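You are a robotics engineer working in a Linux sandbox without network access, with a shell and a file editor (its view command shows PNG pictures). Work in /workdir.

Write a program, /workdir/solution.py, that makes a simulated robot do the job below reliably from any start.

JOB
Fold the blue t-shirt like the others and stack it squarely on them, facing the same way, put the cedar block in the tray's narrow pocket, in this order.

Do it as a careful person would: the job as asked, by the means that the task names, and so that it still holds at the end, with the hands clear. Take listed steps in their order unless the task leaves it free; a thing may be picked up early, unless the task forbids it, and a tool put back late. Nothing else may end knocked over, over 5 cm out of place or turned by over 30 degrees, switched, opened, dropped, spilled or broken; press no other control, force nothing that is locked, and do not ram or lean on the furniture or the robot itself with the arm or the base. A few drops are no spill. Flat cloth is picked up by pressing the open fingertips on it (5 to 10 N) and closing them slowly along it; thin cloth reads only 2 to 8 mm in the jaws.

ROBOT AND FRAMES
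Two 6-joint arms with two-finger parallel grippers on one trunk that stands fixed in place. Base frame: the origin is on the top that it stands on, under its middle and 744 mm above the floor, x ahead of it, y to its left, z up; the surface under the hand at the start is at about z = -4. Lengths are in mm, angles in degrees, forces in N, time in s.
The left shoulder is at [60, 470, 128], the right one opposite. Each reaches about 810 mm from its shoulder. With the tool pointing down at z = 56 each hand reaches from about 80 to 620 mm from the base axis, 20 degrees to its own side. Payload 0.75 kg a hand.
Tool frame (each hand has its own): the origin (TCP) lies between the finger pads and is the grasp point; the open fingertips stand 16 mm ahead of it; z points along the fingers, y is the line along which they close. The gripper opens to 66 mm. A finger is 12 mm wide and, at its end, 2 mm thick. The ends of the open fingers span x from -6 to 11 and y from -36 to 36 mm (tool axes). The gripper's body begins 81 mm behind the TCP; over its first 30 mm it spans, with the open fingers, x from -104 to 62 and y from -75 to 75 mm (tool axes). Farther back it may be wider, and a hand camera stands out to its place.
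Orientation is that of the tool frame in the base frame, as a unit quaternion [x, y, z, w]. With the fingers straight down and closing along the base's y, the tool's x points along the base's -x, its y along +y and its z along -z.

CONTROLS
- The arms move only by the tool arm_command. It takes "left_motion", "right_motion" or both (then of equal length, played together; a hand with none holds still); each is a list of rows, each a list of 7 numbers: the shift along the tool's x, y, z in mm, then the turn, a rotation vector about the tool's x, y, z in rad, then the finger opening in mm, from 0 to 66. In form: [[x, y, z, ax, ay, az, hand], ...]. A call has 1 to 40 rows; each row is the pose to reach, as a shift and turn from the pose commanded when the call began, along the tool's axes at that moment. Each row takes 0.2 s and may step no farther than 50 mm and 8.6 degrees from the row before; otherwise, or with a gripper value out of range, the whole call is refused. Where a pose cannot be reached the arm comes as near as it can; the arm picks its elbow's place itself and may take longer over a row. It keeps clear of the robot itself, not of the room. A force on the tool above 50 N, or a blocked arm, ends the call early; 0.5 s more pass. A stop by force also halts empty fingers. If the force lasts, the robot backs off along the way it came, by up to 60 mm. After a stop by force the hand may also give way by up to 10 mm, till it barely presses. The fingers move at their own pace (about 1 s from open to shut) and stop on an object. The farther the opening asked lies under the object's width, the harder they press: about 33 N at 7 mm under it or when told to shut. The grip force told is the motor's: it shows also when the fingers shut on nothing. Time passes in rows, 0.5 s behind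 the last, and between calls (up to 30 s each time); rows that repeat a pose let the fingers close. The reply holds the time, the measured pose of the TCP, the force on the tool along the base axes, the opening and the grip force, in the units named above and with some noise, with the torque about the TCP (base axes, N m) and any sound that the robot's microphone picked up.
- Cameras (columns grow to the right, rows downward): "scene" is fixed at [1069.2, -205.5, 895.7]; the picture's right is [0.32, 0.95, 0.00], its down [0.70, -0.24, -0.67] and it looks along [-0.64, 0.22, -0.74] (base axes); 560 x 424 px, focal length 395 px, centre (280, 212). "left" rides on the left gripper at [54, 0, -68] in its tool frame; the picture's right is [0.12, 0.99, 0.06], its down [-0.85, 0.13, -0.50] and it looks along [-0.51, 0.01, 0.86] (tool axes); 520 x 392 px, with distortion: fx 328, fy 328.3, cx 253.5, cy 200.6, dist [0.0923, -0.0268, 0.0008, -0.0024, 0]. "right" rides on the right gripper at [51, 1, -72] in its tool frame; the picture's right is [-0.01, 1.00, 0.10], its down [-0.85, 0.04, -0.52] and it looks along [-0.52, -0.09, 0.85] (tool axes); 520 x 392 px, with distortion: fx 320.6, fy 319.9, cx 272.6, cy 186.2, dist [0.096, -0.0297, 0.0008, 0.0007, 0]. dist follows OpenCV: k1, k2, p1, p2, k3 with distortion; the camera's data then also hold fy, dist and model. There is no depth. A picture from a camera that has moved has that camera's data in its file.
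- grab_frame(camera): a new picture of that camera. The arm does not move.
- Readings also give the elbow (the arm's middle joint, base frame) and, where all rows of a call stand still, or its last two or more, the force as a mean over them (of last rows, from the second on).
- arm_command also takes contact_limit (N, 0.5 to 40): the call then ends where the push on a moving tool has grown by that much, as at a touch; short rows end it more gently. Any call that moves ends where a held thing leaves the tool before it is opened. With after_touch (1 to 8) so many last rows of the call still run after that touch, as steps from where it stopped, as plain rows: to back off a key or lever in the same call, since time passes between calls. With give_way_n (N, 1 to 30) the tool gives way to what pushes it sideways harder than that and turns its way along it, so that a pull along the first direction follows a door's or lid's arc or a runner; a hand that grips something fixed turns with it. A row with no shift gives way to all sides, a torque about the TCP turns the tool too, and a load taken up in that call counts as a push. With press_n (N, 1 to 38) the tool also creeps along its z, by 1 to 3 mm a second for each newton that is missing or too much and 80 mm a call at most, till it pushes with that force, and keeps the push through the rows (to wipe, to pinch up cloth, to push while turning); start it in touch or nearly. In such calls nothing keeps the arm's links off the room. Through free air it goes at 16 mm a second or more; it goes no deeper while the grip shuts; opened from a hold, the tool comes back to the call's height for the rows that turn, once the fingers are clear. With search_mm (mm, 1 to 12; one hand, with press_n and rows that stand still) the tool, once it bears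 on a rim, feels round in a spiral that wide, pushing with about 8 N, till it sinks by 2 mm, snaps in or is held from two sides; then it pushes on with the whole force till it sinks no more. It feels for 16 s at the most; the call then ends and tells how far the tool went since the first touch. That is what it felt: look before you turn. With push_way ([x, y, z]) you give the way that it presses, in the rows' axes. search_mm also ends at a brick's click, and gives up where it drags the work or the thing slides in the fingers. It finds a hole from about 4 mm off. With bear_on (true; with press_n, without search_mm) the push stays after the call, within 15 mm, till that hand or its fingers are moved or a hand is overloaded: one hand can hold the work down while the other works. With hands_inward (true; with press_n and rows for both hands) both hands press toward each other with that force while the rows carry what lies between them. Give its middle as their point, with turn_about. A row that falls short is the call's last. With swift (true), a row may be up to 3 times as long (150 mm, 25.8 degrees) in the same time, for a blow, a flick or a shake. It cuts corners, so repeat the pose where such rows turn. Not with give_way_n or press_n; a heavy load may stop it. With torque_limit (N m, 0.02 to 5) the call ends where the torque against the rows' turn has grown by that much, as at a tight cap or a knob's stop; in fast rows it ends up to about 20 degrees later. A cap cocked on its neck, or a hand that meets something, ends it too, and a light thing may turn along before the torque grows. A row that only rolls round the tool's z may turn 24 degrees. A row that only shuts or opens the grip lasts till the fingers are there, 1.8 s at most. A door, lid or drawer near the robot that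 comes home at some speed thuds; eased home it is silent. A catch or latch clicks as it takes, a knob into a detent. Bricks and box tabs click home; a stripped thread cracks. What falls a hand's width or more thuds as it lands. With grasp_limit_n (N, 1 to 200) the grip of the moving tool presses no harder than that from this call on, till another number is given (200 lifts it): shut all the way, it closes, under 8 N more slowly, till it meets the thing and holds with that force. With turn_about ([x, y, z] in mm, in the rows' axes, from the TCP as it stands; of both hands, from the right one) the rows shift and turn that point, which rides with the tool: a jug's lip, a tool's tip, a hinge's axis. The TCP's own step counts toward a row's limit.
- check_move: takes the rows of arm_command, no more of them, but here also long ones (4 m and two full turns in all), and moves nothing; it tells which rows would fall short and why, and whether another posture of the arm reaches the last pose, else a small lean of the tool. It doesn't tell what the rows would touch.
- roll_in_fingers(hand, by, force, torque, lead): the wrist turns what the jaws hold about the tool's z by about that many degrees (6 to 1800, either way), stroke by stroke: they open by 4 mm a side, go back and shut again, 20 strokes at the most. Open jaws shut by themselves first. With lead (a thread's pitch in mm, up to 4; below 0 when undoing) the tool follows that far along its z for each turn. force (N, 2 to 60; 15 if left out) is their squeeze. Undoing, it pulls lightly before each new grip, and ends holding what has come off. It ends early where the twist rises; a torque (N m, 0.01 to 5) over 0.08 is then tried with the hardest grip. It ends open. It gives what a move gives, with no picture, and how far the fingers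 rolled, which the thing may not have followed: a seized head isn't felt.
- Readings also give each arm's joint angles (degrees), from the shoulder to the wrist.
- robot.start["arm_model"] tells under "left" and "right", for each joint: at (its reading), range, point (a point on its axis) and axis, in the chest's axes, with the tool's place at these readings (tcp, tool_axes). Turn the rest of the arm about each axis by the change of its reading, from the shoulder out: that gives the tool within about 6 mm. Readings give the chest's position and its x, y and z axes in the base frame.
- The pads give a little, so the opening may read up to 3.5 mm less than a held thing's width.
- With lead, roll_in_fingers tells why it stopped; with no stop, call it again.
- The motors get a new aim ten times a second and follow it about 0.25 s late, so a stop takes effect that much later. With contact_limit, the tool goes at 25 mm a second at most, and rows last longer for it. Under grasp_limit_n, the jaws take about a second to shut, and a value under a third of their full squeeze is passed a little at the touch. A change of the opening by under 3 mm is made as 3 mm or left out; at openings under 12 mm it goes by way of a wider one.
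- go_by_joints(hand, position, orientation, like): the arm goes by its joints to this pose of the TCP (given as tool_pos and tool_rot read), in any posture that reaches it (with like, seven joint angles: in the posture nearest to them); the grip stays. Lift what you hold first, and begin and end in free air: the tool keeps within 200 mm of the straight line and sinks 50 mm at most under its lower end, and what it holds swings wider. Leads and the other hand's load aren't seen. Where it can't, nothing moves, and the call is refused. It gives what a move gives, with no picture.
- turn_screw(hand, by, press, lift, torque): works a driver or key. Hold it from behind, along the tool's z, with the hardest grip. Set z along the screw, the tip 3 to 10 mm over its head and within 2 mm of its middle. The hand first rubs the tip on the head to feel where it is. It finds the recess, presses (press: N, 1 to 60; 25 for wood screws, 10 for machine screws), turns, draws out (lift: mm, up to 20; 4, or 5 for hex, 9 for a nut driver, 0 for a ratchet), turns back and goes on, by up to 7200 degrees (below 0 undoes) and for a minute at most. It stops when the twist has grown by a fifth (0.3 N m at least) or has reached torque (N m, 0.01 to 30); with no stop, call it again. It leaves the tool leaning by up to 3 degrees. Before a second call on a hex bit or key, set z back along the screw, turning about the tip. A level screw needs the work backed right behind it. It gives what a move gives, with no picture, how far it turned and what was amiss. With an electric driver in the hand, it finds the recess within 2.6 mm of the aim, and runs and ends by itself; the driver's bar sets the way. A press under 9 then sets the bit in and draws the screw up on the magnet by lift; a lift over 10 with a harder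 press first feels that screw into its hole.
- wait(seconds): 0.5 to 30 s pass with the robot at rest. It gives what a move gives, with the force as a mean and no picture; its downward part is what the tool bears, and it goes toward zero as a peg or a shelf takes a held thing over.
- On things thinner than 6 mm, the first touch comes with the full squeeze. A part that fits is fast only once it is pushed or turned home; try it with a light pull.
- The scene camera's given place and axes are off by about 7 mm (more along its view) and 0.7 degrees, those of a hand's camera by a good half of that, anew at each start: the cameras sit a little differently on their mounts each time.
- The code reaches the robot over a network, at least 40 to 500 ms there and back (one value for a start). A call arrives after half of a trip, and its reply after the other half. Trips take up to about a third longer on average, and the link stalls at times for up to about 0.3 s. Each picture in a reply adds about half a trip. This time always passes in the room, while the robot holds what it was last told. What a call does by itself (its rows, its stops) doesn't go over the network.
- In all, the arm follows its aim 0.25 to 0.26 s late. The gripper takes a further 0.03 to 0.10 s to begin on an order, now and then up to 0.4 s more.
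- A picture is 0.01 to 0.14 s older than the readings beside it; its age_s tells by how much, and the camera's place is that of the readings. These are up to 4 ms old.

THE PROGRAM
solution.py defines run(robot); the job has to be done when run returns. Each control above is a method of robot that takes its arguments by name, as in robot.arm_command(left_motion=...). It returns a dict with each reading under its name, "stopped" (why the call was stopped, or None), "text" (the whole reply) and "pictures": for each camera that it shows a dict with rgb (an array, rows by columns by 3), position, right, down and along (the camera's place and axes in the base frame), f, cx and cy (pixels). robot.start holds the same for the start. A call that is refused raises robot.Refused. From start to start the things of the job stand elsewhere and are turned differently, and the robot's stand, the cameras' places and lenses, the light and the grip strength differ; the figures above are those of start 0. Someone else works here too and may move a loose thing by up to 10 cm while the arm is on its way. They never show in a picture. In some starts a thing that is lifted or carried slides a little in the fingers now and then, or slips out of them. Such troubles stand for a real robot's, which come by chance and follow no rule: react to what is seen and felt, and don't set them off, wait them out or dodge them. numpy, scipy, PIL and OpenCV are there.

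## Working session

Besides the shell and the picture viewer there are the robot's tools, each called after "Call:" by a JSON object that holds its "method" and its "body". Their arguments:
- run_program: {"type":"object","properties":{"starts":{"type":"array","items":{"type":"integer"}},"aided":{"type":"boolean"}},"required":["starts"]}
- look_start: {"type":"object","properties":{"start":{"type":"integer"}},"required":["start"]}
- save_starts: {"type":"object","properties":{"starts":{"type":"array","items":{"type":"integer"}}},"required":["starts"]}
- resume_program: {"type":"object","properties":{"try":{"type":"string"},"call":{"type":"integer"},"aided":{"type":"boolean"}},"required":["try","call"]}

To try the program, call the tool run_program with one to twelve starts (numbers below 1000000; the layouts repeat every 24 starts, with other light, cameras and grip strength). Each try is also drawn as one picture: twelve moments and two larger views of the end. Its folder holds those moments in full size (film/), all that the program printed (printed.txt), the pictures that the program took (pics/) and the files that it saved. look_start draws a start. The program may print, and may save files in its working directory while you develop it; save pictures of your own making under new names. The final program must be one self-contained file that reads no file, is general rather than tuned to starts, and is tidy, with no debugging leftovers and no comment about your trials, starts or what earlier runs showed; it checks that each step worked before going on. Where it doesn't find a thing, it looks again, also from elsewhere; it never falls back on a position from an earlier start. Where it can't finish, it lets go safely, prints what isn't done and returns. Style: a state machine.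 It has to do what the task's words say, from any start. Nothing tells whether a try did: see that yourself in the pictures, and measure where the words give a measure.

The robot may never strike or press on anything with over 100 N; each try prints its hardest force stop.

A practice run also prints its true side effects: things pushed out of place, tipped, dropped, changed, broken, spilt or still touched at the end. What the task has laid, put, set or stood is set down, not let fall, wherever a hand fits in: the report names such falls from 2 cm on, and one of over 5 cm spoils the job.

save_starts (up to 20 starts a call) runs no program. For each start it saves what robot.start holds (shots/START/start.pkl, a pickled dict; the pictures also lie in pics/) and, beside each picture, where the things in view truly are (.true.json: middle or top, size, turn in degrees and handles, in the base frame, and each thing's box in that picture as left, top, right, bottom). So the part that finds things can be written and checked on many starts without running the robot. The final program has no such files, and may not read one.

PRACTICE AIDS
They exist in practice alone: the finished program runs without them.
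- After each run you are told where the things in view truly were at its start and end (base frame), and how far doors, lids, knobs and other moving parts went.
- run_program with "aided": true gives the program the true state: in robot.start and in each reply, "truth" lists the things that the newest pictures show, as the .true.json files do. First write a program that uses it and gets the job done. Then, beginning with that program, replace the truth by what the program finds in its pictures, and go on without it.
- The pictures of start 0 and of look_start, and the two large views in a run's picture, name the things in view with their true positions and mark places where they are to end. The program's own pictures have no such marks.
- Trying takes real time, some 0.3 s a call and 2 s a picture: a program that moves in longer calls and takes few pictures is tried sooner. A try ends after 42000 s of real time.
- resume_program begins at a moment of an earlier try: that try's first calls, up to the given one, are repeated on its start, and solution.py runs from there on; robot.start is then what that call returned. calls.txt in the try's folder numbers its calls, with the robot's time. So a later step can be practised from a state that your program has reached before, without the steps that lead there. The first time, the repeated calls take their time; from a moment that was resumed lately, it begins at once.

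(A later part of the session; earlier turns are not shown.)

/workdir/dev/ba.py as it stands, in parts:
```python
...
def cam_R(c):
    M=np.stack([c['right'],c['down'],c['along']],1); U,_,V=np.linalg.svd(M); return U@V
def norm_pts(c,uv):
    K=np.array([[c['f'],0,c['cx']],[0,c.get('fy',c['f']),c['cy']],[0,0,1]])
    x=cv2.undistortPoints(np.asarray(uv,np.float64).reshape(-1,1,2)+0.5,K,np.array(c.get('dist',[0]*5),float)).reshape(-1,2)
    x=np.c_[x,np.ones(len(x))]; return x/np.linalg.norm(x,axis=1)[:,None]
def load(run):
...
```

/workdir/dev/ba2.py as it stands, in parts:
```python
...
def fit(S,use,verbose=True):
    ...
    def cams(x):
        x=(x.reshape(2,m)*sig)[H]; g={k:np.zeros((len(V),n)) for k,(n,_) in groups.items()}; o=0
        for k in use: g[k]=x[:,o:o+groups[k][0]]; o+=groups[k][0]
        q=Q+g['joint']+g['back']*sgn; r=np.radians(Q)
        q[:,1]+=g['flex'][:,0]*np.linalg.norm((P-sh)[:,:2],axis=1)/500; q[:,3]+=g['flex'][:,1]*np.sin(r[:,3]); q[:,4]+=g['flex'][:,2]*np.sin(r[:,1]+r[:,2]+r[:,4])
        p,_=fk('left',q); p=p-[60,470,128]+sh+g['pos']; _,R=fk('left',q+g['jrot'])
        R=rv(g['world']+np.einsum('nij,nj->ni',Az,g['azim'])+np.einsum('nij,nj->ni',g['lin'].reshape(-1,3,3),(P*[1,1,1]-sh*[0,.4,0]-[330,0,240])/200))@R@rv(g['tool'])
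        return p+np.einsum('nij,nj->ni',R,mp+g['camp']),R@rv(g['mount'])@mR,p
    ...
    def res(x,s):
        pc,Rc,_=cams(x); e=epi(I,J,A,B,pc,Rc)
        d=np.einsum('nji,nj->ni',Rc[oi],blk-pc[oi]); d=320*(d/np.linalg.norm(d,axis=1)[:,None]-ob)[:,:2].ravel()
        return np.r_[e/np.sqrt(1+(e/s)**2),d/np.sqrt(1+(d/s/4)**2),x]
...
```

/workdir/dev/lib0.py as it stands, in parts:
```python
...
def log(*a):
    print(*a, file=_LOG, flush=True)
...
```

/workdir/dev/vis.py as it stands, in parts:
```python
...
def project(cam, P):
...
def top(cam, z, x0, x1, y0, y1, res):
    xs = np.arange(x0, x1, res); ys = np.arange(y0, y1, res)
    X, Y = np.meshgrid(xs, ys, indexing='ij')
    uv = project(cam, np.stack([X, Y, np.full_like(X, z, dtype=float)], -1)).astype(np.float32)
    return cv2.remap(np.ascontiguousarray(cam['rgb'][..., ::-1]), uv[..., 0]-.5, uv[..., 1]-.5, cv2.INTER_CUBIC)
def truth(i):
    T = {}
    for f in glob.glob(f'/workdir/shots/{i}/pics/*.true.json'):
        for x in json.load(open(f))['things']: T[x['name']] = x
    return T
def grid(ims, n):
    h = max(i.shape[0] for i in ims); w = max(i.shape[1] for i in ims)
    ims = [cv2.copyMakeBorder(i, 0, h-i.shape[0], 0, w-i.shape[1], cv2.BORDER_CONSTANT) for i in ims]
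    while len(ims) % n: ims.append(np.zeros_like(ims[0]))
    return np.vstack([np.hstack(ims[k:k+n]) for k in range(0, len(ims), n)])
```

View /workdir/tmp/v.png

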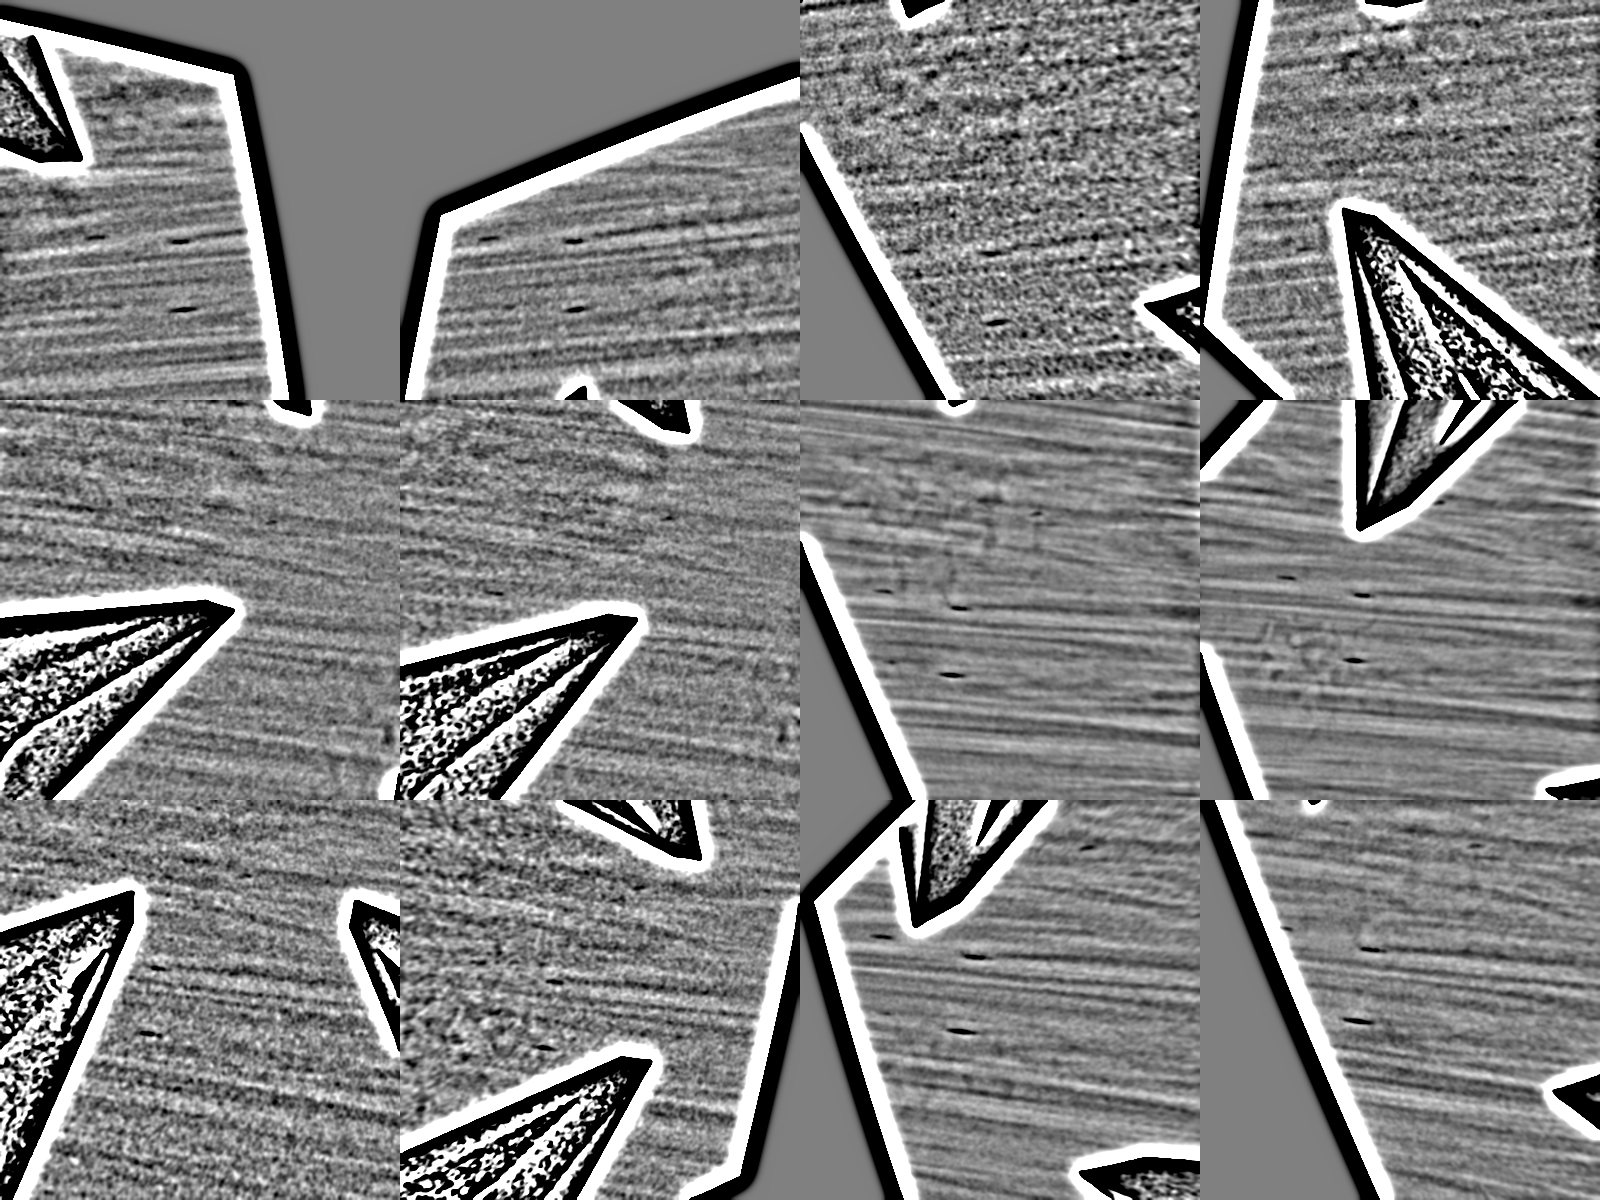

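```bash
cd /workdir && cat > tmp/h.py <<'E'
import sys,pickle; sys.path.insert(0,'dev')
from ba import *
O=[];ims=[]
for s in range(24):
  S=pickle.load(open(f'shots/{s}/start.pkl','rb'))
  for h in('left','right'):
    c=S['pictures'][h]; p=np.array(S[h+'_tool_pos']); R=Rot.from_quat(S[h+'_tool_rot']).as_matrix()
    g=cv2.GaussianBlur(c['rgb'].max(2),(0,0),1); o=[]
    for sg in(-1,1):
        P=p+R@[6,33*sg,16]; uv=project(c,np.array([P,P+R@[0,-sg,1]])); d=uv[1]-uv[0]; d/=np.linalg.norm(d); u,v=uv[0].astype(int)
        w=g[v-35:v+35,u-35:u+35]; lo,hi=np.percentile(w,[3,80])
        if hi<110 or np.median(w)<90: break
        m=np.argwhere(w<(lo+hi)/2)[:,::-1]+[u-35,v-35]; k=m[np.argsort(m@d)[-3:]].mean(0); o.append(k)
        im=cv2.resize(c['rgb'][v-35:v+35,u-35:u+35,::-1],None,fx=2,fy=2); cv2.circle(im,tuple(((k-[u-35,v-35])*2).astype(int)),2,(0,255,0)); cv2.circle(im,(70,70),2,(0,0,255)); ims.append(im)
    if len(o)==2: O.append((s,h,R.T@(np.array(c['position'])-p),norm_pts(c,o)@(R.T@cam_R(c)).T,S[h+'_grip_width']))
cv2.imwrite('tmp/v.png',grid(ims[:48],12))
X=[]
for s,h,mp,r,w in O:
    A=np.c_[r[1],-r[0]]; t=np.linalg.lstsq(A,[0,66.6,0],rcond=None)[0]; a,b=mp+t[1]*r[0],mp+t[0]*r[1]; X.append([*(a+b)/2,*(b-a)])
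X=np.array(X); print(len(X),np.median(X,0),X.mean(0),X.std(0)); print(X[:12])
E
python3 tmp/h.py
```

```text
45 [ 2.55 -0.7  24.12  0.4  66.47  0.2 ] [ 2.55 -0.67 25.75  1.5  65.85  0.63] [ 5.13  4.46 10.37  6.14  1.07  2.82]
[[ 6.48 -0.18 17.12  0.5  66.6   0.28]
 [-2.02 -5.31 33.53 -5.19 66.09 -2.59]
 [-3.85 -7.82 37.58  8.03 65.41  3.69]
 [ 7.65  4.92 14.27 -0.63 66.59 -0.32]
 [-3.36 -6.45 39.79  5.1  66.11  2.47]
 [13.02 -0.33 10.17 -0.07 66.6  -0.03]
 [ 4.12 -0.84 34.83  7.83 65.46  3.66]
 [ 5.59  0.3  19.33 -0.75 66.59 -0.36]
 [ 1.56  7.11 33.23  5.45 66.05  2.6 ]
 [ 3.27 -5.87 31.31 16.17 61.68  6.49]
 [ 0.33 -3.75 40.59 10.14 64.68  4.59]
 [ 2.55  5.51 20.84 -0.34 66.6  -0.17]]
```

View /workdir/tmp/v.png

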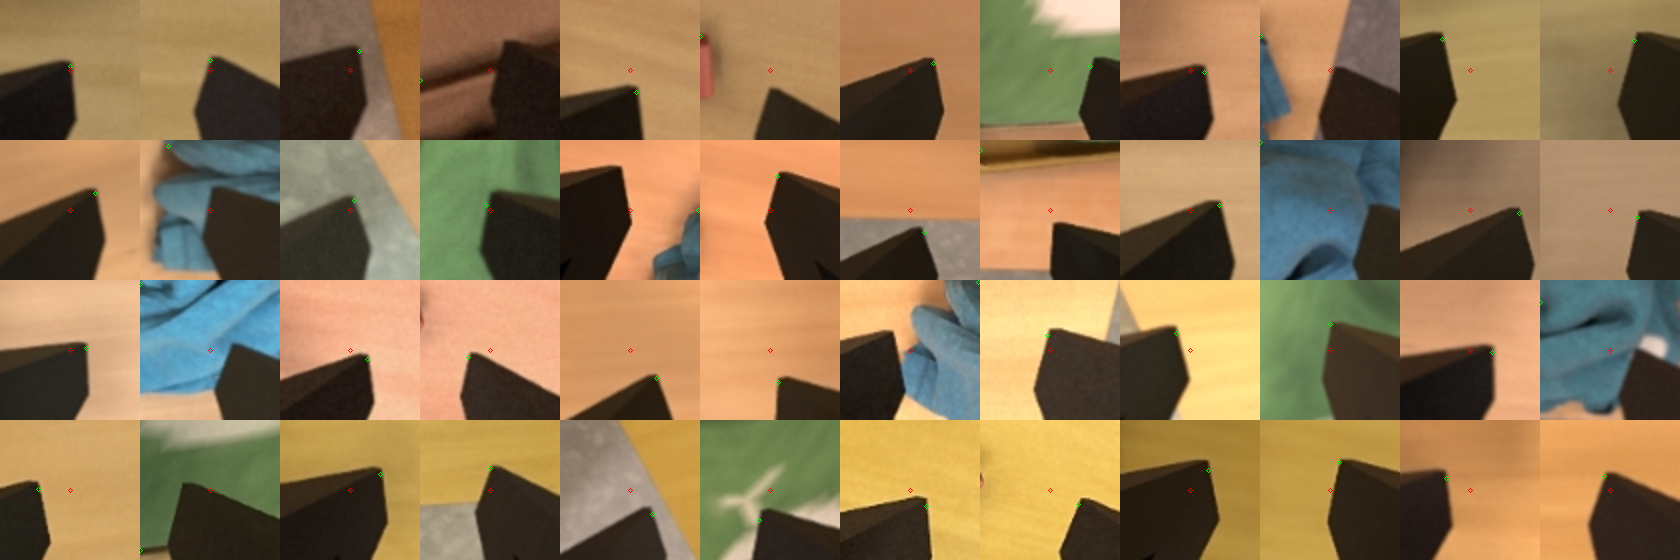

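```bash
mkdir -p /workdir/src && cd /workdir && cat > src/a_geom.py <<'E'
from dataclasses import dataclass, field, replace

import cv2
import numpy as np
from scipy import ndimage
from scipy.optimize import least_squares, minimize
from scipy.spatial.transform import Rotation

SIDES = ("left", "right")
SIGN = {"left": 1.0, "right": -1.0}


class Trouble(Exception):
    """A step did not go as it should."""


# ---------------------------------------------------------------- geometry

UPPER_ARM, FOREARM, HAND, FINGERTIP = 305.94, 300.0, 199.7, 16.0
ELBOW_BEND = np.radians(11.31)
WRIST_REACH = 580.0
WRIST_FOLD = 116.0


def unit(v):
    v = np.asarray(v, float)
    return v / np.maximum(np.linalg.norm(v, axis=-1, keepdims=True), 1e-9)


def length(v):
    return float(np.linalg.norm(v))


def heading(v):
    return float(np.degrees(np.arctan2(v[1], v[0])))


def toward(angle):
    return np.array([np.cos(np.radians(angle)), np.sin(np.radians(angle))])


def left_of(v):
    return np.array([-v[1], v[0]])


def wrap(angle, middle=0.0, period=360.0):
    return (angle - middle + period / 2) % period + middle - period / 2


def at(xy, z):
    return np.array([xy[0], xy[1], z], float)


def turn(degrees):
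    return Rotation.from_rotvec(np.radians(degrees)).as_matrix()


def shoulder(side):
    return np.array([60.0, 470.0 * SIGN[side], 128.0])


def tool_axes(yaw, lean=(0.0, 0.0)):
    """Fingers down and turned by yaw, then pointed aside by lean (degrees along x and y)."""
    return turn([lean[1], -lean[0], 0.0]) @ turn([0.0, 0.0, yaw]) @ np.diag([-1.0, 1.0, -1.0])


def joints_of(side, tcp, axes):
    wrist = tcp - HAND * axes[:, 2] - shoulder(side)
    swing = np.arctan2(wrist[1], wrist[0])
    cosine = np.clip((wrist @ wrist - UPPER_ARM**2 - FOREARM**2) / (2 * UPPER_ARM * FOREARM), -1, 1)
    elbow = np.arccos(cosine)
    pitch = (np.arctan2(np.hypot(*wrist[:2]), wrist[2])
             - np.arctan2(FOREARM * np.sin(elbow), UPPER_ARM + FOREARM * cosine))
    m = Rotation.from_euler("ZY", [swing, pitch + elbow]).as_matrix().T @ axes
    return np.degrees([swing, pitch - ELBOW_BEND, elbow + ELBOW_BEND, np.arctan2(m[1, 2], m[0, 2]),
                       np.arccos(np.clip(m[2, 2], -1, 1)), np.arctan2(m[2, 1], -m[2, 0])])


def pose_of(side, joints):
    """The TCP and the tool's axes for one set of joint angles, or for a stack of them."""
    q = np.moveaxis(np.radians(joints), -1, 0)
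    upper = Rotation.from_euler("ZY", np.stack([q[0], q[1] + ELBOW_BEND], -1)).as_matrix()
    fore = Rotation.from_euler("ZY", np.stack([q[0], q[1] + q[2]], -1)).as_matrix()
    axes = fore @ Rotation.from_euler("ZYZ", np.stack(q[3:], -1)).as_matrix()
    return shoulder(side) + UPPER_ARM * upper[..., 2] + FOREARM * fore[..., 2] + HAND * axes[..., 2], axes


def reaches(side, tip, axes):
    tcp = tip - FINGERTIP * axes[:, 2]
    return (length(tcp - HAND * axes[:, 2] - shoulder(side)) <= WRIST_REACH
            and joints_of(side, tcp, axes)[4] <= WRIST_FOLD)


def lean_to_reach(side, tip, yaw, lean=(0.0, 0.0), along=None):
    """The least lean, added away from the shoulder or along the given line, that reaches tip."""
    outward = unit((tip - shoulder(side))[:2])
    way = outward if along is None else along * np.sign(along @ outward)
    for extra in np.arange(0.0, 85.0):
        if reaches(side, tip, tool_axes(yaw, lean + extra * way)):
            return lean + extra * way
    raise Trouble(f"the {side} hand cannot reach {np.round(tip)}")


E
cat > src/b_motion.py <<'E'
# ---------------------------------------------------------------- the arms

JOINT_FRICTION = np.array([0.25, 0.52, 0.6, 0.35, 0.2, 0.4])


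@dataclass(frozen=True)
class Pose:
    """Where the fingertips truly are to be, how the tool is turned, and the opening."""
    tip: np.ndarray
    yaw: float
    grip: float
    lean: np.ndarray = field(default_factory=lambda: np.zeros(2))

    def but(self, **changes):
        return replace(self, **changes)

    def shifted(self, xy=(0.0, 0.0), z=0.0):
        return self.but(tip=self.tip + at(xy, z))

    def blend(self, other, part):
        return Pose(*(a + (b - a) * part for a, b in zip(vars(self).values(), vars(other).values())))


class Arm:
    """One arm: what it was told, what it reads, and how its readings err."""

    def __init__(self, side, reply):
        self.side = side
        self.error = np.zeros(15)
        self.slip = np.zeros(6)
        self.read(reply)
        self.restart(self.opening)

    def read(self, reply):
        self.tcp = np.array(reply[self.side + "_tool_pos"], float)
        self.axes = Rotation.from_quat(reply[self.side + "_tool_rot"]).as_matrix()
        self.joints = joints_of(self.side, self.tcp, self.axes)
        self.opening = reply[self.side + "_grip_width"]
        self.squeeze = reply[self.side + "_grasp_force"]

    def misreading(self, joints, error=None):
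        """True less read joint angles: fixed offsets and the links' flex."""
        error = self.error if error is None else error
        q = np.moveaxis(np.radians(joints), -1, 0)
        zero = np.zeros_like(q[0])
        reach = 0.6 * (np.sin(q[1] + ELBOW_BEND) + np.sin(q[1] + q[2]))
        return error[:6] + np.stack([zero, error[6] * reach, zero, error[7] * np.sin(q[3]),
                                     error[8] * np.sin(q[1] + q[2] + q[4]), zero], -1)

    def lag(self, joints):
        """Read less commanded joint angles: sag and friction."""
        upper, fore = np.sin(np.radians(joints[1]) + ELBOW_BEND), np.sin(np.radians(joints[1] + joints[2]))
        return np.array([0.0, 0.65 * (upper + fore), 0.72 * fore, 0.0, 0.0, 0.0]) - JOINT_FRICTION * self.slip

    @property
    def tip(self):
        tcp, axes = pose_of(self.side, self.joints + self.misreading(self.joints))
        return tcp + FINGERTIP * axes[:, 2]

    def restart(self, grip):
        """Takes the pose that is read as the one that was meant."""
        axes = pose_of(self.side, self.joints + self.misreading(self.joints))[1]
        lean = unit(axes[:2, 2]) * np.degrees(np.arccos(np.clip(-axes[2, 2], -1, 1)))
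        yaw = heading(-(turn([-lean[1], lean[0], 0.0]) @ axes)[:2, 0])
        self.pose = Pose(self.tip, wrap(yaw, self.joints[0]), grip, lean)
        self.aim = self.joints
        self.command = pose_of(self.side, self.joints - self.lag(self.joints))

    def reachable(self, pose):
        return pose.but(lean=lean_to_reach(self.side, pose.tip, pose.yaw, pose.lean))

    def command_for(self, pose):
        """The command that brings the fingertips to pose, coming from the one before."""
        axes = tool_axes(pose.yaw, pose.lean)
        joints = joints_of(self.side, pose.tip - FINGERTIP * axes[:, 2], axes)
        joints = joints - self.misreading(joints)
        self.slip = np.clip(self.slip + np.clip(wrap(joints - self.aim) / 0.6, -1, 1), -1, 1)
        self.aim = joints
        return pose_of(self.side, joints - self.lag(joints))

    def level(self, tip, yaw, grip):
        """A pose at tip in which both fingertips stand equally high."""
        return Pose(tip, yaw, grip, lean_to_reach(self.side, tip + [0, 0, 45], yaw, along=toward(yaw)))


class Rig:
    """Both arms and the cameras."""

    def __init__(self, robot):
        self.robot = robot
        self.arms = {side: Arm(side, robot.start) for side in SIDES}
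        self.left, self.right = self.arms.values()
        self.table = -4.0

    def spot(self, xy, height=0.0):
        return at(xy, self.table + height)

    def look(self, camera):
        return View(self.robot.grab_frame(camera=camera)["pictures"][camera], self.arms.get(camera))

    def move(self, ways, pace=42.0, trim=True, **options):
        """Moves the hands together through their lists of poses, pace mm a row at most."""
        rows = {side: [] for side in ways}
        for goals in zip(*ways.values()):
            legs = {side: (self.arms[side].pose, self.arms[side].reachable(goal)) for side, goal in zip(ways, goals)}
            count = int(np.ceil(max(max(length(b.tip - a.tip) / pace, 1.0,
                                        np.hypot(b.yaw - a.yaw, length(b.lean - a.lean)) / 7.5)
                                    for a, b in legs.values())))
            for k in range(1, count + 1):
                self._extend(rows, {side: self.arms[side].reachable(a.blend(b, k / count))
                                    for side, (a, b) in legs.items()})
        count = len(next(iter(rows.values())))
        for first in range(0, count, 40):
            reply = self._send({side: r[first:first + 40] for side, r in rows.items()}, options)
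            if reply["stopped"]:
                return reply
        for arm in (self.arms[side] for side in ways):
            place, axes = arm.command
            if "press_n" in options:
                creep = axes[:, 2] * ((arm.tcp - place) @ axes[:, 2] + 1.0)
                arm.command = place + creep, axes
                arm.pose = arm.pose.but(tip=arm.pose.tip + creep)
            elif trim:
                arm.command = place + 0.7 * np.clip(arm.tip - arm.pose.tip, -12, 12), axes
        return reply

    def _extend(self, rows, poses):
        """Adds the rows that lead to poses, each within the robot's step limits."""
        steps = {}
        for side, pose in poses.items():
            arm = self.arms[side]
            place, axes = rows[side][-1][:2] if rows[side] else arm.command
            new_place, new_axes = arm.command_for(pose)
            twist = np.degrees(Rotation.from_matrix(axes.T @ new_axes).as_rotvec())
            steps[side] = place, axes, new_place - place, twist
            arm.pose = pose
        count = 1 + int(max(max(length(shift) / 49.5, length(twist) / 8.5) for _, _, shift, twist in steps.values()))
        for side, (place, axes, shift, twist) in steps.items():
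            rows[side] += [(place + shift * k / count, axes @ turn(twist * k / count), poses[side].grip)
                           for k in range(1, count + 1)]

    def _send(self, rows, options):
        motions = {}
        for side, way in rows.items():
            place, axes = self.arms[side].command
            motions[side + "_motion"] = [
                [*map(float, axes.T @ (p - place)), *map(float, Rotation.from_matrix(axes.T @ a).as_rotvec()),
                 float(np.clip(grip, 0, 66))] for p, a, grip in way]
        reply = self.robot.arm_command(**motions, **options)
        short = "out of reach" in reply["text"]
        for arm in self.arms.values():
            arm.read(reply)
        for side, way in rows.items():
            arm = self.arms[side]
            if reply["stopped"] or short:
                arm.restart(0.0 if arm.squeeze > 5 else arm.opening)
            else:
                arm.command = way[-1][:2]
        if short or (reply["stopped"] and "contact_limit" not in options):
            raise Trouble(f"a move ended early: {reply['stopped'] or 'out of reach'}")
        return reply


E
cat > src/c_sight.py <<'E'
# ---------------------------------------------------------------- the cameras

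class Grid:
    """A raster over the table: rows run along x, columns along y."""

    def __init__(self, low, high, cell):
        self.low, self.cell = np.array(low, float), cell
        self.xy = np.stack(np.meshgrid(*(np.arange(a, b, cell) for a, b in zip(low, high)), indexing="ij"), -1)

    def index(self, xy):
        return (np.asarray(xy) - self.low) / self.cell

    def place(self, index):
        return self.low + np.asarray(index) * self.cell

    def sample(self, image, xy):
        return ndimage.map_coordinates(np.asarray(image, np.float32), np.moveaxis(self.index(xy), -1, 0),
                                       order=1, mode="nearest")


class View:
    """A picture and the place that it was taken from."""

    def __init__(self, picture, arm=None):
        self.rgb = np.asarray(picture["rgb"], np.float32)
        self.lens = np.array([[picture["f"], 0, picture["cx"] - 0.5],
                              [0, picture.get("fy", picture["f"]), picture["cy"] - 0.5], [0, 0, 1]])
        self.distortion = np.array(picture.get("dist", np.zeros(5)), float)
        u, _, v = np.linalg.svd(np.stack([picture["right"], picture["down"], picture["along"]], 1))
        self.position, self.axes = np.array(picture["position"], float), u @ v
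        self.arm = arm
        if arm:
            self.joints = arm.joints
            self.mount = arm.axes.T @ (self.position - arm.tcp), arm.axes.T @ self.axes
            self.position, self.axes = camera_pose(arm, self.joints, self.mount, arm.error)

    def rays(self, pixels):
        """Directions of pixels (column, row) in the camera's own axes."""
        flat = cv2.undistortPoints(np.asarray(pixels, float).reshape(-1, 1, 2), self.lens, self.distortion)
        return unit(np.c_[flat.reshape(-1, 2), np.ones(len(flat))])

    def on_plane(self, pixels, z):
        rays = self.rays(pixels) @ self.axes.T
        return self.position[:2] + rays[:, :2] * (z - self.position[2]) / np.minimum(rays[:, 2:], -0.05)

    def pixels(self, points):
        local = (points - self.position) @ self.axes
        depth = np.maximum(local[..., 2], 1e-3)
        x, y = local[..., 0] / depth, local[..., 1] / depth
        k1, k2, p1, p2, k3 = self.distortion
        r2 = np.minimum(x * x + y * y, 1.6)
        gain = 1 + r2 * (k1 + r2 * (k2 + r2 * k3))
        bent = np.stack([x * gain + 2 * p1 * x * y + p2 * (r2 + 2 * x * x),
                         y * gain + 2 * p2 * x * y + p1 * (r2 + 2 * y * y)], -1)
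        return np.where((r2 < 1.6)[..., None], bent * self.lens.diagonal()[:2] + self.lens[:2, 2], -1e4)

    def from_above(self, grid, z, *images):
        """The images, which match the picture, as they would lie on the plane at height z."""
        where = self.pixels(np.dstack([grid.xy, np.full(grid.xy.shape[:2], z)])).astype(np.float32)
        return [cv2.remap(np.asarray(image, np.float32), where, None, cv2.INTER_LINEAR) for image in images]


def camera_mount(mount, error):
    return mount[0] + error[12:15], turn(error[9:12]) @ mount[1]


def camera_pose(arm, joints, mount, error):
    tcp, axes = pose_of(arm.side, joints + arm.misreading(joints, error))
    place, own_axes = camera_mount(mount, error)
    return tcp + np.einsum("...ij,...j->...i", axes, place), axes @ own_axes


def blur(image, sigma):
    return cv2.GaussianBlur(np.asarray(image, np.float32), (0, 0), sigma)


def disc(radius):
    return cv2.getStructuringElement(cv2.MORPH_ELLIPSE, (2 * int(radius) + 1,) * 2)


def grown(mask, radius):
    return cv2.dilate(mask.astype(np.uint8), disc(radius)) > 0


def shrunk(mask, radius):
    return cv2.erode(mask.astype(np.uint8), disc(radius)) > 0


def tint(rgb, sigma=0.8):
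    """Red and blue over green as logarithms, which shade leaves nearly alone, and the brightness."""
    soft = blur(rgb, sigma)
    logs = np.log(soft + 6.0)
    return logs[..., [0, 2]] - logs[..., 1:2], soft.max(2)


# ---------------------------------------------------------------- calibration

ERROR_SPREAD = np.array([1.0, 0.8, 0.8, 2.5, 2.5, 2.5, 0.4, 0.4, 0.4, 0.35, 0.35, 0.35, 4.0, 4.0, 4.0])
FINGER_CORNERS = np.array([[7.0, -33.3, 16.5], [7.0, 33.3, 16.5]])


def finger_corners(views):
    """Rays to the open fingers' inner corners, which keep their place in a hand's pictures."""
    view = views[0]
    bright = blur(np.percentile([v.rgb.max(2) for v in views], 70, axis=0), 1.0)
    place, axes = camera_mount(view.mount, view.arm.error)
    corners = []
    for corner in FINGER_CORNERS:
        local = (np.array([corner, corner + [0.0, -np.sign(corner[1]), 3.0]]) - place) @ axes
        guess, beyond = view.pixels(view.position + local @ view.axes.T)
        origin = np.maximum(guess.astype(int) - 45, 0)
        window = bright[origin[1]:origin[1] + 90, origin[0]:origin[0] + 90]
        dark = np.argwhere(window < np.percentile(window, [1, 80]).mean())[:, ::-1] + origin
        corners.append(dark[np.argsort(dark @ (beyond - guess))[-3:]].mean(0))
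    return view.rays(corners)


def grain_map(view, grid, z, wood):
    """The bare table's grain as seen from above, and where it was seen."""
    colour, bright = tint(view.rgb, 1.5)
    bare = shrunk((np.linalg.norm(colour - wood, axis=2) < 0.16) & (bright > 0.55 * np.percentile(bright, 80)), 5)
    grey, seen = view.from_above(grid, z, blur(np.log(view.rgb.mean(2) + 6.0), 0.7), bare)
    seen = (seen > 0.99) & (np.linalg.norm(grid.xy - view.position[:2], axis=2) < 1.2 * (view.position[2] - z))
    grain = blur((grey - blur(grey * seen, 3.5) / (blur(seen, 3.5) + 1e-3)) * seen, 0.6) * seen
    return (grain / np.sqrt(blur(grain**2, 14) / (blur(seen, 14) + 1e-3) + 1e-6)).astype(np.float32), seen


def grain_matches(maps, grid, search):
    """Patches that two maps share: both maps' numbers, both places, and how sharp the match is."""
    half, reach = 24, int(search / grid.cell)
    cover = [cv2.blur(seen.astype(np.float32), (2 * half + 1,) * 2, borderType=cv2.BORDER_CONSTANT) for _, seen in maps]
    padded = [np.pad(grain, half + reach) for grain, _ in maps]
    matches = []
    for i in range(len(maps)):
        for j in range(i):
            shared = np.argwhere((np.minimum(cover[i], cover[j]) > 0.75)[::30, ::30]) * 30
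            for r, c in shared[::1 + len(shared) // 10]:
                patch = padded[i][r + reach:r + reach + 2 * half + 1, c + reach:c + reach + 2 * half + 1]
                area = padded[j][r:r + 2 * (half + reach) + 1, c:c + 2 * (half + reach) + 1]
                fit = cv2.matchTemplate(area, patch, cv2.TM_CCORR_NORMED)
                a, b = np.unravel_index(fit.argmax(), fit.shape)
                if fit[a, b] < 0.35 or not (0 < a < 2 * reach and 0 < b < 2 * reach):
                    continue
                p = fit[a - 1:a + 2, b - 1:b + 2]
                cross = (p[0, 2] + p[2, 0] - p[0, 0] - p[2, 2]) / 4
                curve = np.array([[2 * p[1, 1] - p[0, 1] - p[2, 1], cross], [cross, 2 * p[1, 1] - p[1, 0] - p[1, 2]]])
                if np.linalg.det(curve) > 1e-6:
                    fine = np.clip(np.linalg.solve(curve, [p[2, 1] - p[0, 1], p[1, 2] - p[1, 0]]) / 2, -1, 1)
                    matches.append((i, j, grid.place([r, c]), grid.place(fine + [r + a - reach, c + b - reach]),
                                    np.linalg.cholesky(curve / np.trace(curve)).T))
    return matches


def calibrate(rig, views):
    """Finds the arms' misreadings and the table's height that make all views of the grain agree."""
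    grid = Grid((40, -420), (640, 420), 2.0)
    groups = [[view for view in views if view.arm is arm] for arm in rig.arms.values()]
    views = groups[0] + groups[1]
    joints = [np.array([view.joints for view in group]) for group in groups]
    mounts = [[np.array(part) for part in zip(*(view.mount for view in group))] for group in groups]
    corners = [finger_corners(group) for group in groups]
    wood = {group[0].arm: np.median([tint(v.rgb)[0][20:130, 160:360] for v in group], axis=(0, 1, 2)) for group in groups}

    def unpack(x):
        errors = x[:-1].reshape(2, -1) * ERROR_SPREAD
        poses = [camera_pose(*args) for args in zip(rig.arms.values(), joints, mounts, errors)]
        return errors, *(np.concatenate(part) for part in zip(*poses)), -4.0 + 6.0 * x[-1]

    def gaps(x):
        _, places, axes, z = unpack(x)
        ends = []
        for index, rays in sights:
            rays = np.einsum("nij,nj->ni", axes[index], rays)
            ends.append(places[index, :2] + rays[:, :2] * (z - places[index, 2:]) / rays[:, 2:])
        return np.einsum("nij,nj->ni", sharpness, ends[0] - ends[1])

    def misfit(x, scale):
        gap = gaps(x)
        parts = [x, 0.5 * (gap / np.sqrt(1 + (gap**2).sum(1, keepdims=True) / scale**2)).ravel()]
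        for group, rays, error in zip(groups, corners, unpack(x)[0]):
            place, axes = camera_mount(group[0].mount, error)
            parts.append(250.0 * (unit((FINGER_CORNERS - place) @ axes) - rays).ravel())
        return np.concatenate(parts)

    x = np.r_[np.concatenate([arm.error / ERROR_SPREAD for arm in rig.arms.values()]), (rig.table + 4.0) / 6.0]
    for search, scales in ((70, (25.0, 6.0)), (20, (5.0, 2.0)), (8, (1.2,))):
        matches = grain_matches([grain_map(view, grid, rig.table, wood[view.arm]) for view in views], grid, search)
        if len(matches) < 30:
            raise Trouble("the cameras saw too little of the table")
        first, second, here, there, sharpness = map(np.array, zip(*matches))
        _, places, axes, z = unpack(x)
        sights = [(index, np.einsum("nji,nj->ni", axes[index], np.c_[xy, np.full(len(xy), z)] - places[index]))
                  for index, xy in ((first, here), (second, there))]
        for scale in scales:
            x = least_squares(misfit, x, args=(scale,), max_nfev=20).x
        (rig.left.error, rig.right.error), places, axes, rig.table = unpack(x)
        for view, position, own_axes in zip(views, places, axes):
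            view.position, view.axes = position, own_axes
    return float(np.median(np.linalg.norm(gaps(x), axis=1)))


E
cat > dev/core.py <<'E'
import glob
for f in sorted(glob.glob('/workdir/src/[a-y]_*.py')): exec(compile(open(f).read(), f, 'exec'))
E
cat > tmp/c.py <<'E'
import sys,pickle,time,types; sys.path.insert(0,'dev')
from core import *; import vis
np.set_printoptions(precision=2,suppress=True,linewidth=190)
for run in ['011_start0','011_start17','011_start7']:
  s=int(run.split('start')[1]); T=vis.truth(s); blk=np.array(T['cedar block']['centre'])
  L=pickle.load(open(f'runs/{run}/log.pkl','rb'))
  for part in (0,1):
    rig=Rig(types.SimpleNamespace(start=L[0][1])); V=[]
    for tag,r,c in L:
        if tag in('pic left','pic right'): V.append(View(r['pictures'][tag[4:]],rig.arms[tag[4:]]))
        elif 'left_tool_pos' in r: [a.read(r) for a in rig.arms.values()]
    t=time.time(); m=calibrate(rig,V[part::2]); print(run,'med',round(m,2),'t',round(time.time()-t,1),'table',round(rig.table,1),T['cedar block']['foot_top_z'][0]); print(rig.left.error); print(rig.right.error)
    o=[]
    for tag,r,c in L:
        if tag.startswith('touch'): a=rig.arms[tag.split()[1]]; a.read(r); o.append(a.tip[2]-rig.table)
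    print('   touch',np.round(o,1))
E
python3 tmp/c.py
```

```text
011_start0 med 0.52 t 3.9 table -3.8 -4.0
[-0.52  0.25 -0.46  1.91  1.36 -1.91 -0.11 -0.1   0.03 -1.    0.32 -0.03 -0.48 -1.43 -1.01]
[ 0.23  0.2  -0.54 -0.23  0.6  -0.76 -0.09 -0.3   0.04 -0.06  0.53  0.14 -2.7  -1.34 -1.74]
   touch [ 0.5  1.7  0.6  0.2 -0.3  0.8  0.8 -0.9 -0.6 -0.8 -1.8 -3.8 -1.1 -0. ]
011_start0 med 0.56 t 3.8 table -4.6 -4.0
[-0.49  0.12 -0.22  1.9   1.11 -1.88 -0.03  0.18  0.13 -1.07  0.33 -0.04 -0.82 -1.97 -0.9 ]
[ 0.2  -0.02  0.05 -0.22  0.17 -0.79 -0.29 -0.67  0.09 -0.09  0.34  0.19 -2.35 -1.39 -1.12]
   touch [ 0.7  1.9  0.8  0.5 -0.3  0.7  0.8  0.2  0.5  0.3 -1.2 -1.8  1.1  2. ]
011_start17 med 0.38 t 3.6 table -1.1 0.0
[-0.46  0.04  0.02 -1.1  -1.99  1.75 -0.06 -0.15  0.03 -0.25  0.03  0.06  1.65 -3.76 -4.87]
[ 0.32  0.44  0.12 -3.44  1.75  1.61 -0.11  0.04 -0.14 -0.31  0.33  0.08  0.42 -5.05  1.92]
   touch [ 0.9  1.8  1.4  1.1  1.4  1.2  1.   0.3  3.   0.9  0.7  1.5  2.1 -0.2]
011_start17 med 0.32 t 3.4 table -0.8 0.0
[-0.4  -0.03  0.08 -1.07 -2.03  1.68 -0.01 -0.01 -0.03 -0.33  0.22  0.09  0.56 -4.53 -5.77]
[ 0.34  0.42 -0.08 -3.44  1.81  1.43 -0.08  0.01  0.15 -0.29  0.26  0.15  0.66 -5.4   3.22]
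   touch [0.6 1.5 1.1 0.8 1.1 0.8 0.7 0.8 3.5 1.5 1.2 2.1 2.7 0.4]
011_start7 med 0.89 t 4.1 table -6.7 -3.0
[ 1.29  0.09 -0.16 -2.26  1.14  0.57  0.38  0.05 -0.    0.15 -0.06 -0.1   7.33  0.66 -8.09]
[-0.47  0.69 -0.83  2.57 -1.3   1.19  0.18 -0.83  0.03  0.18  0.24  0.01  6.26 -1.95 -1.5 ]
   touch [ 1.8  1.9  3.2  2.4  0.1 -0.5  0.2 -0.1  1.3  1.   0.8 -3.2 -1.8 -1.7]
011_start7 med 0.66 t 3.7 table -2.3 -3.0
[ 1.23 -0.16 -0.06 -2.33  1.31  0.97  0.38 -0.04  0.33  0.16 -0.14 -0.07  7.22  0.63 -8.84]
[ 0.04  0.02 -0.13  2.49 -1.69  1.56 -0.08 -0.81  0.21  0.03 -0.12  0.    7.43 -2.07 -1.1 ]
   touch [-1.2 -1.2  0.1 -0.9 -2.5 -3.  -2.4 -1.1  0.3  0.  -1.3 -2.1 -0.1 -0.5]
```

```bash
cd /workdir && cat > tmp/l.py <<'E'
import sys,pickle; sys.path.insert(0,'dev')
from vis import *
ims=[]
for s in range(24):
    S=pickle.load(open(f'shots/{s}/start.pkl','rb')); T=truth(s)
    im=top(S['pictures']['scene'],-4,-150,850,-750,750,4.5)
    P=lambda x,y:(int((y+750)/4.5),int((x+150)/4.5))
    cv2.polylines(im,[np.array([P(x,y+130) for x,y in[(130,-142),(130,142),(330,142),(330,195),(390,237),(515,55),(515,-55),(390,-237),(330,-195),(330,-142)]])],True,(255,255,0))
    for k,t in T.items():
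        c=t.get('centre') or t.get('top'); cv2.circle(im,P(*c[:2]),2,(255,0,255),-1)
        if 'bamboo' in k:
            a=np.radians(t['yaw']); u=np.array([np.cos(a),np.sin(a)])*t['size'][0]/2; v=np.array([-np.sin(a),np.cos(a)])*t['size'][1]/2
            cv2.polylines(im,[np.array([P(*(c[:2]+i*u+j*v)) for i,j in((1,1),(1,-1),(-1,-1),(-1,1))])],True,(0,255,255))
    cv2.putText(im,str(s),(4,16),0,0.6,(0,255,255),2); ims.append(im)
cv2.imwrite('tmp/v.png',grid(ims,5))
E
python3 tmp/l.py; head -12 runs/008_start4/calls.txt; tail -3 runs/008_start4/calls.txt
```

```text
1 1.1 s arm_command
2 2.5 s arm_command
3 2.6 s grab_frame
4 5.6 s arm_command
5 5.7 s grab_frame
6 10.9 s arm_command
7 10.9 s grab_frame
8 13.3 s arm_command
9 15.8 s arm_command
10 24.4 s arm_command
11 24.5 s grab_frame
12 25.2 s arm_command
47 71.0 s grab_frame
48 71.0 s grab_frame
49 71.1 s grab_frame
```

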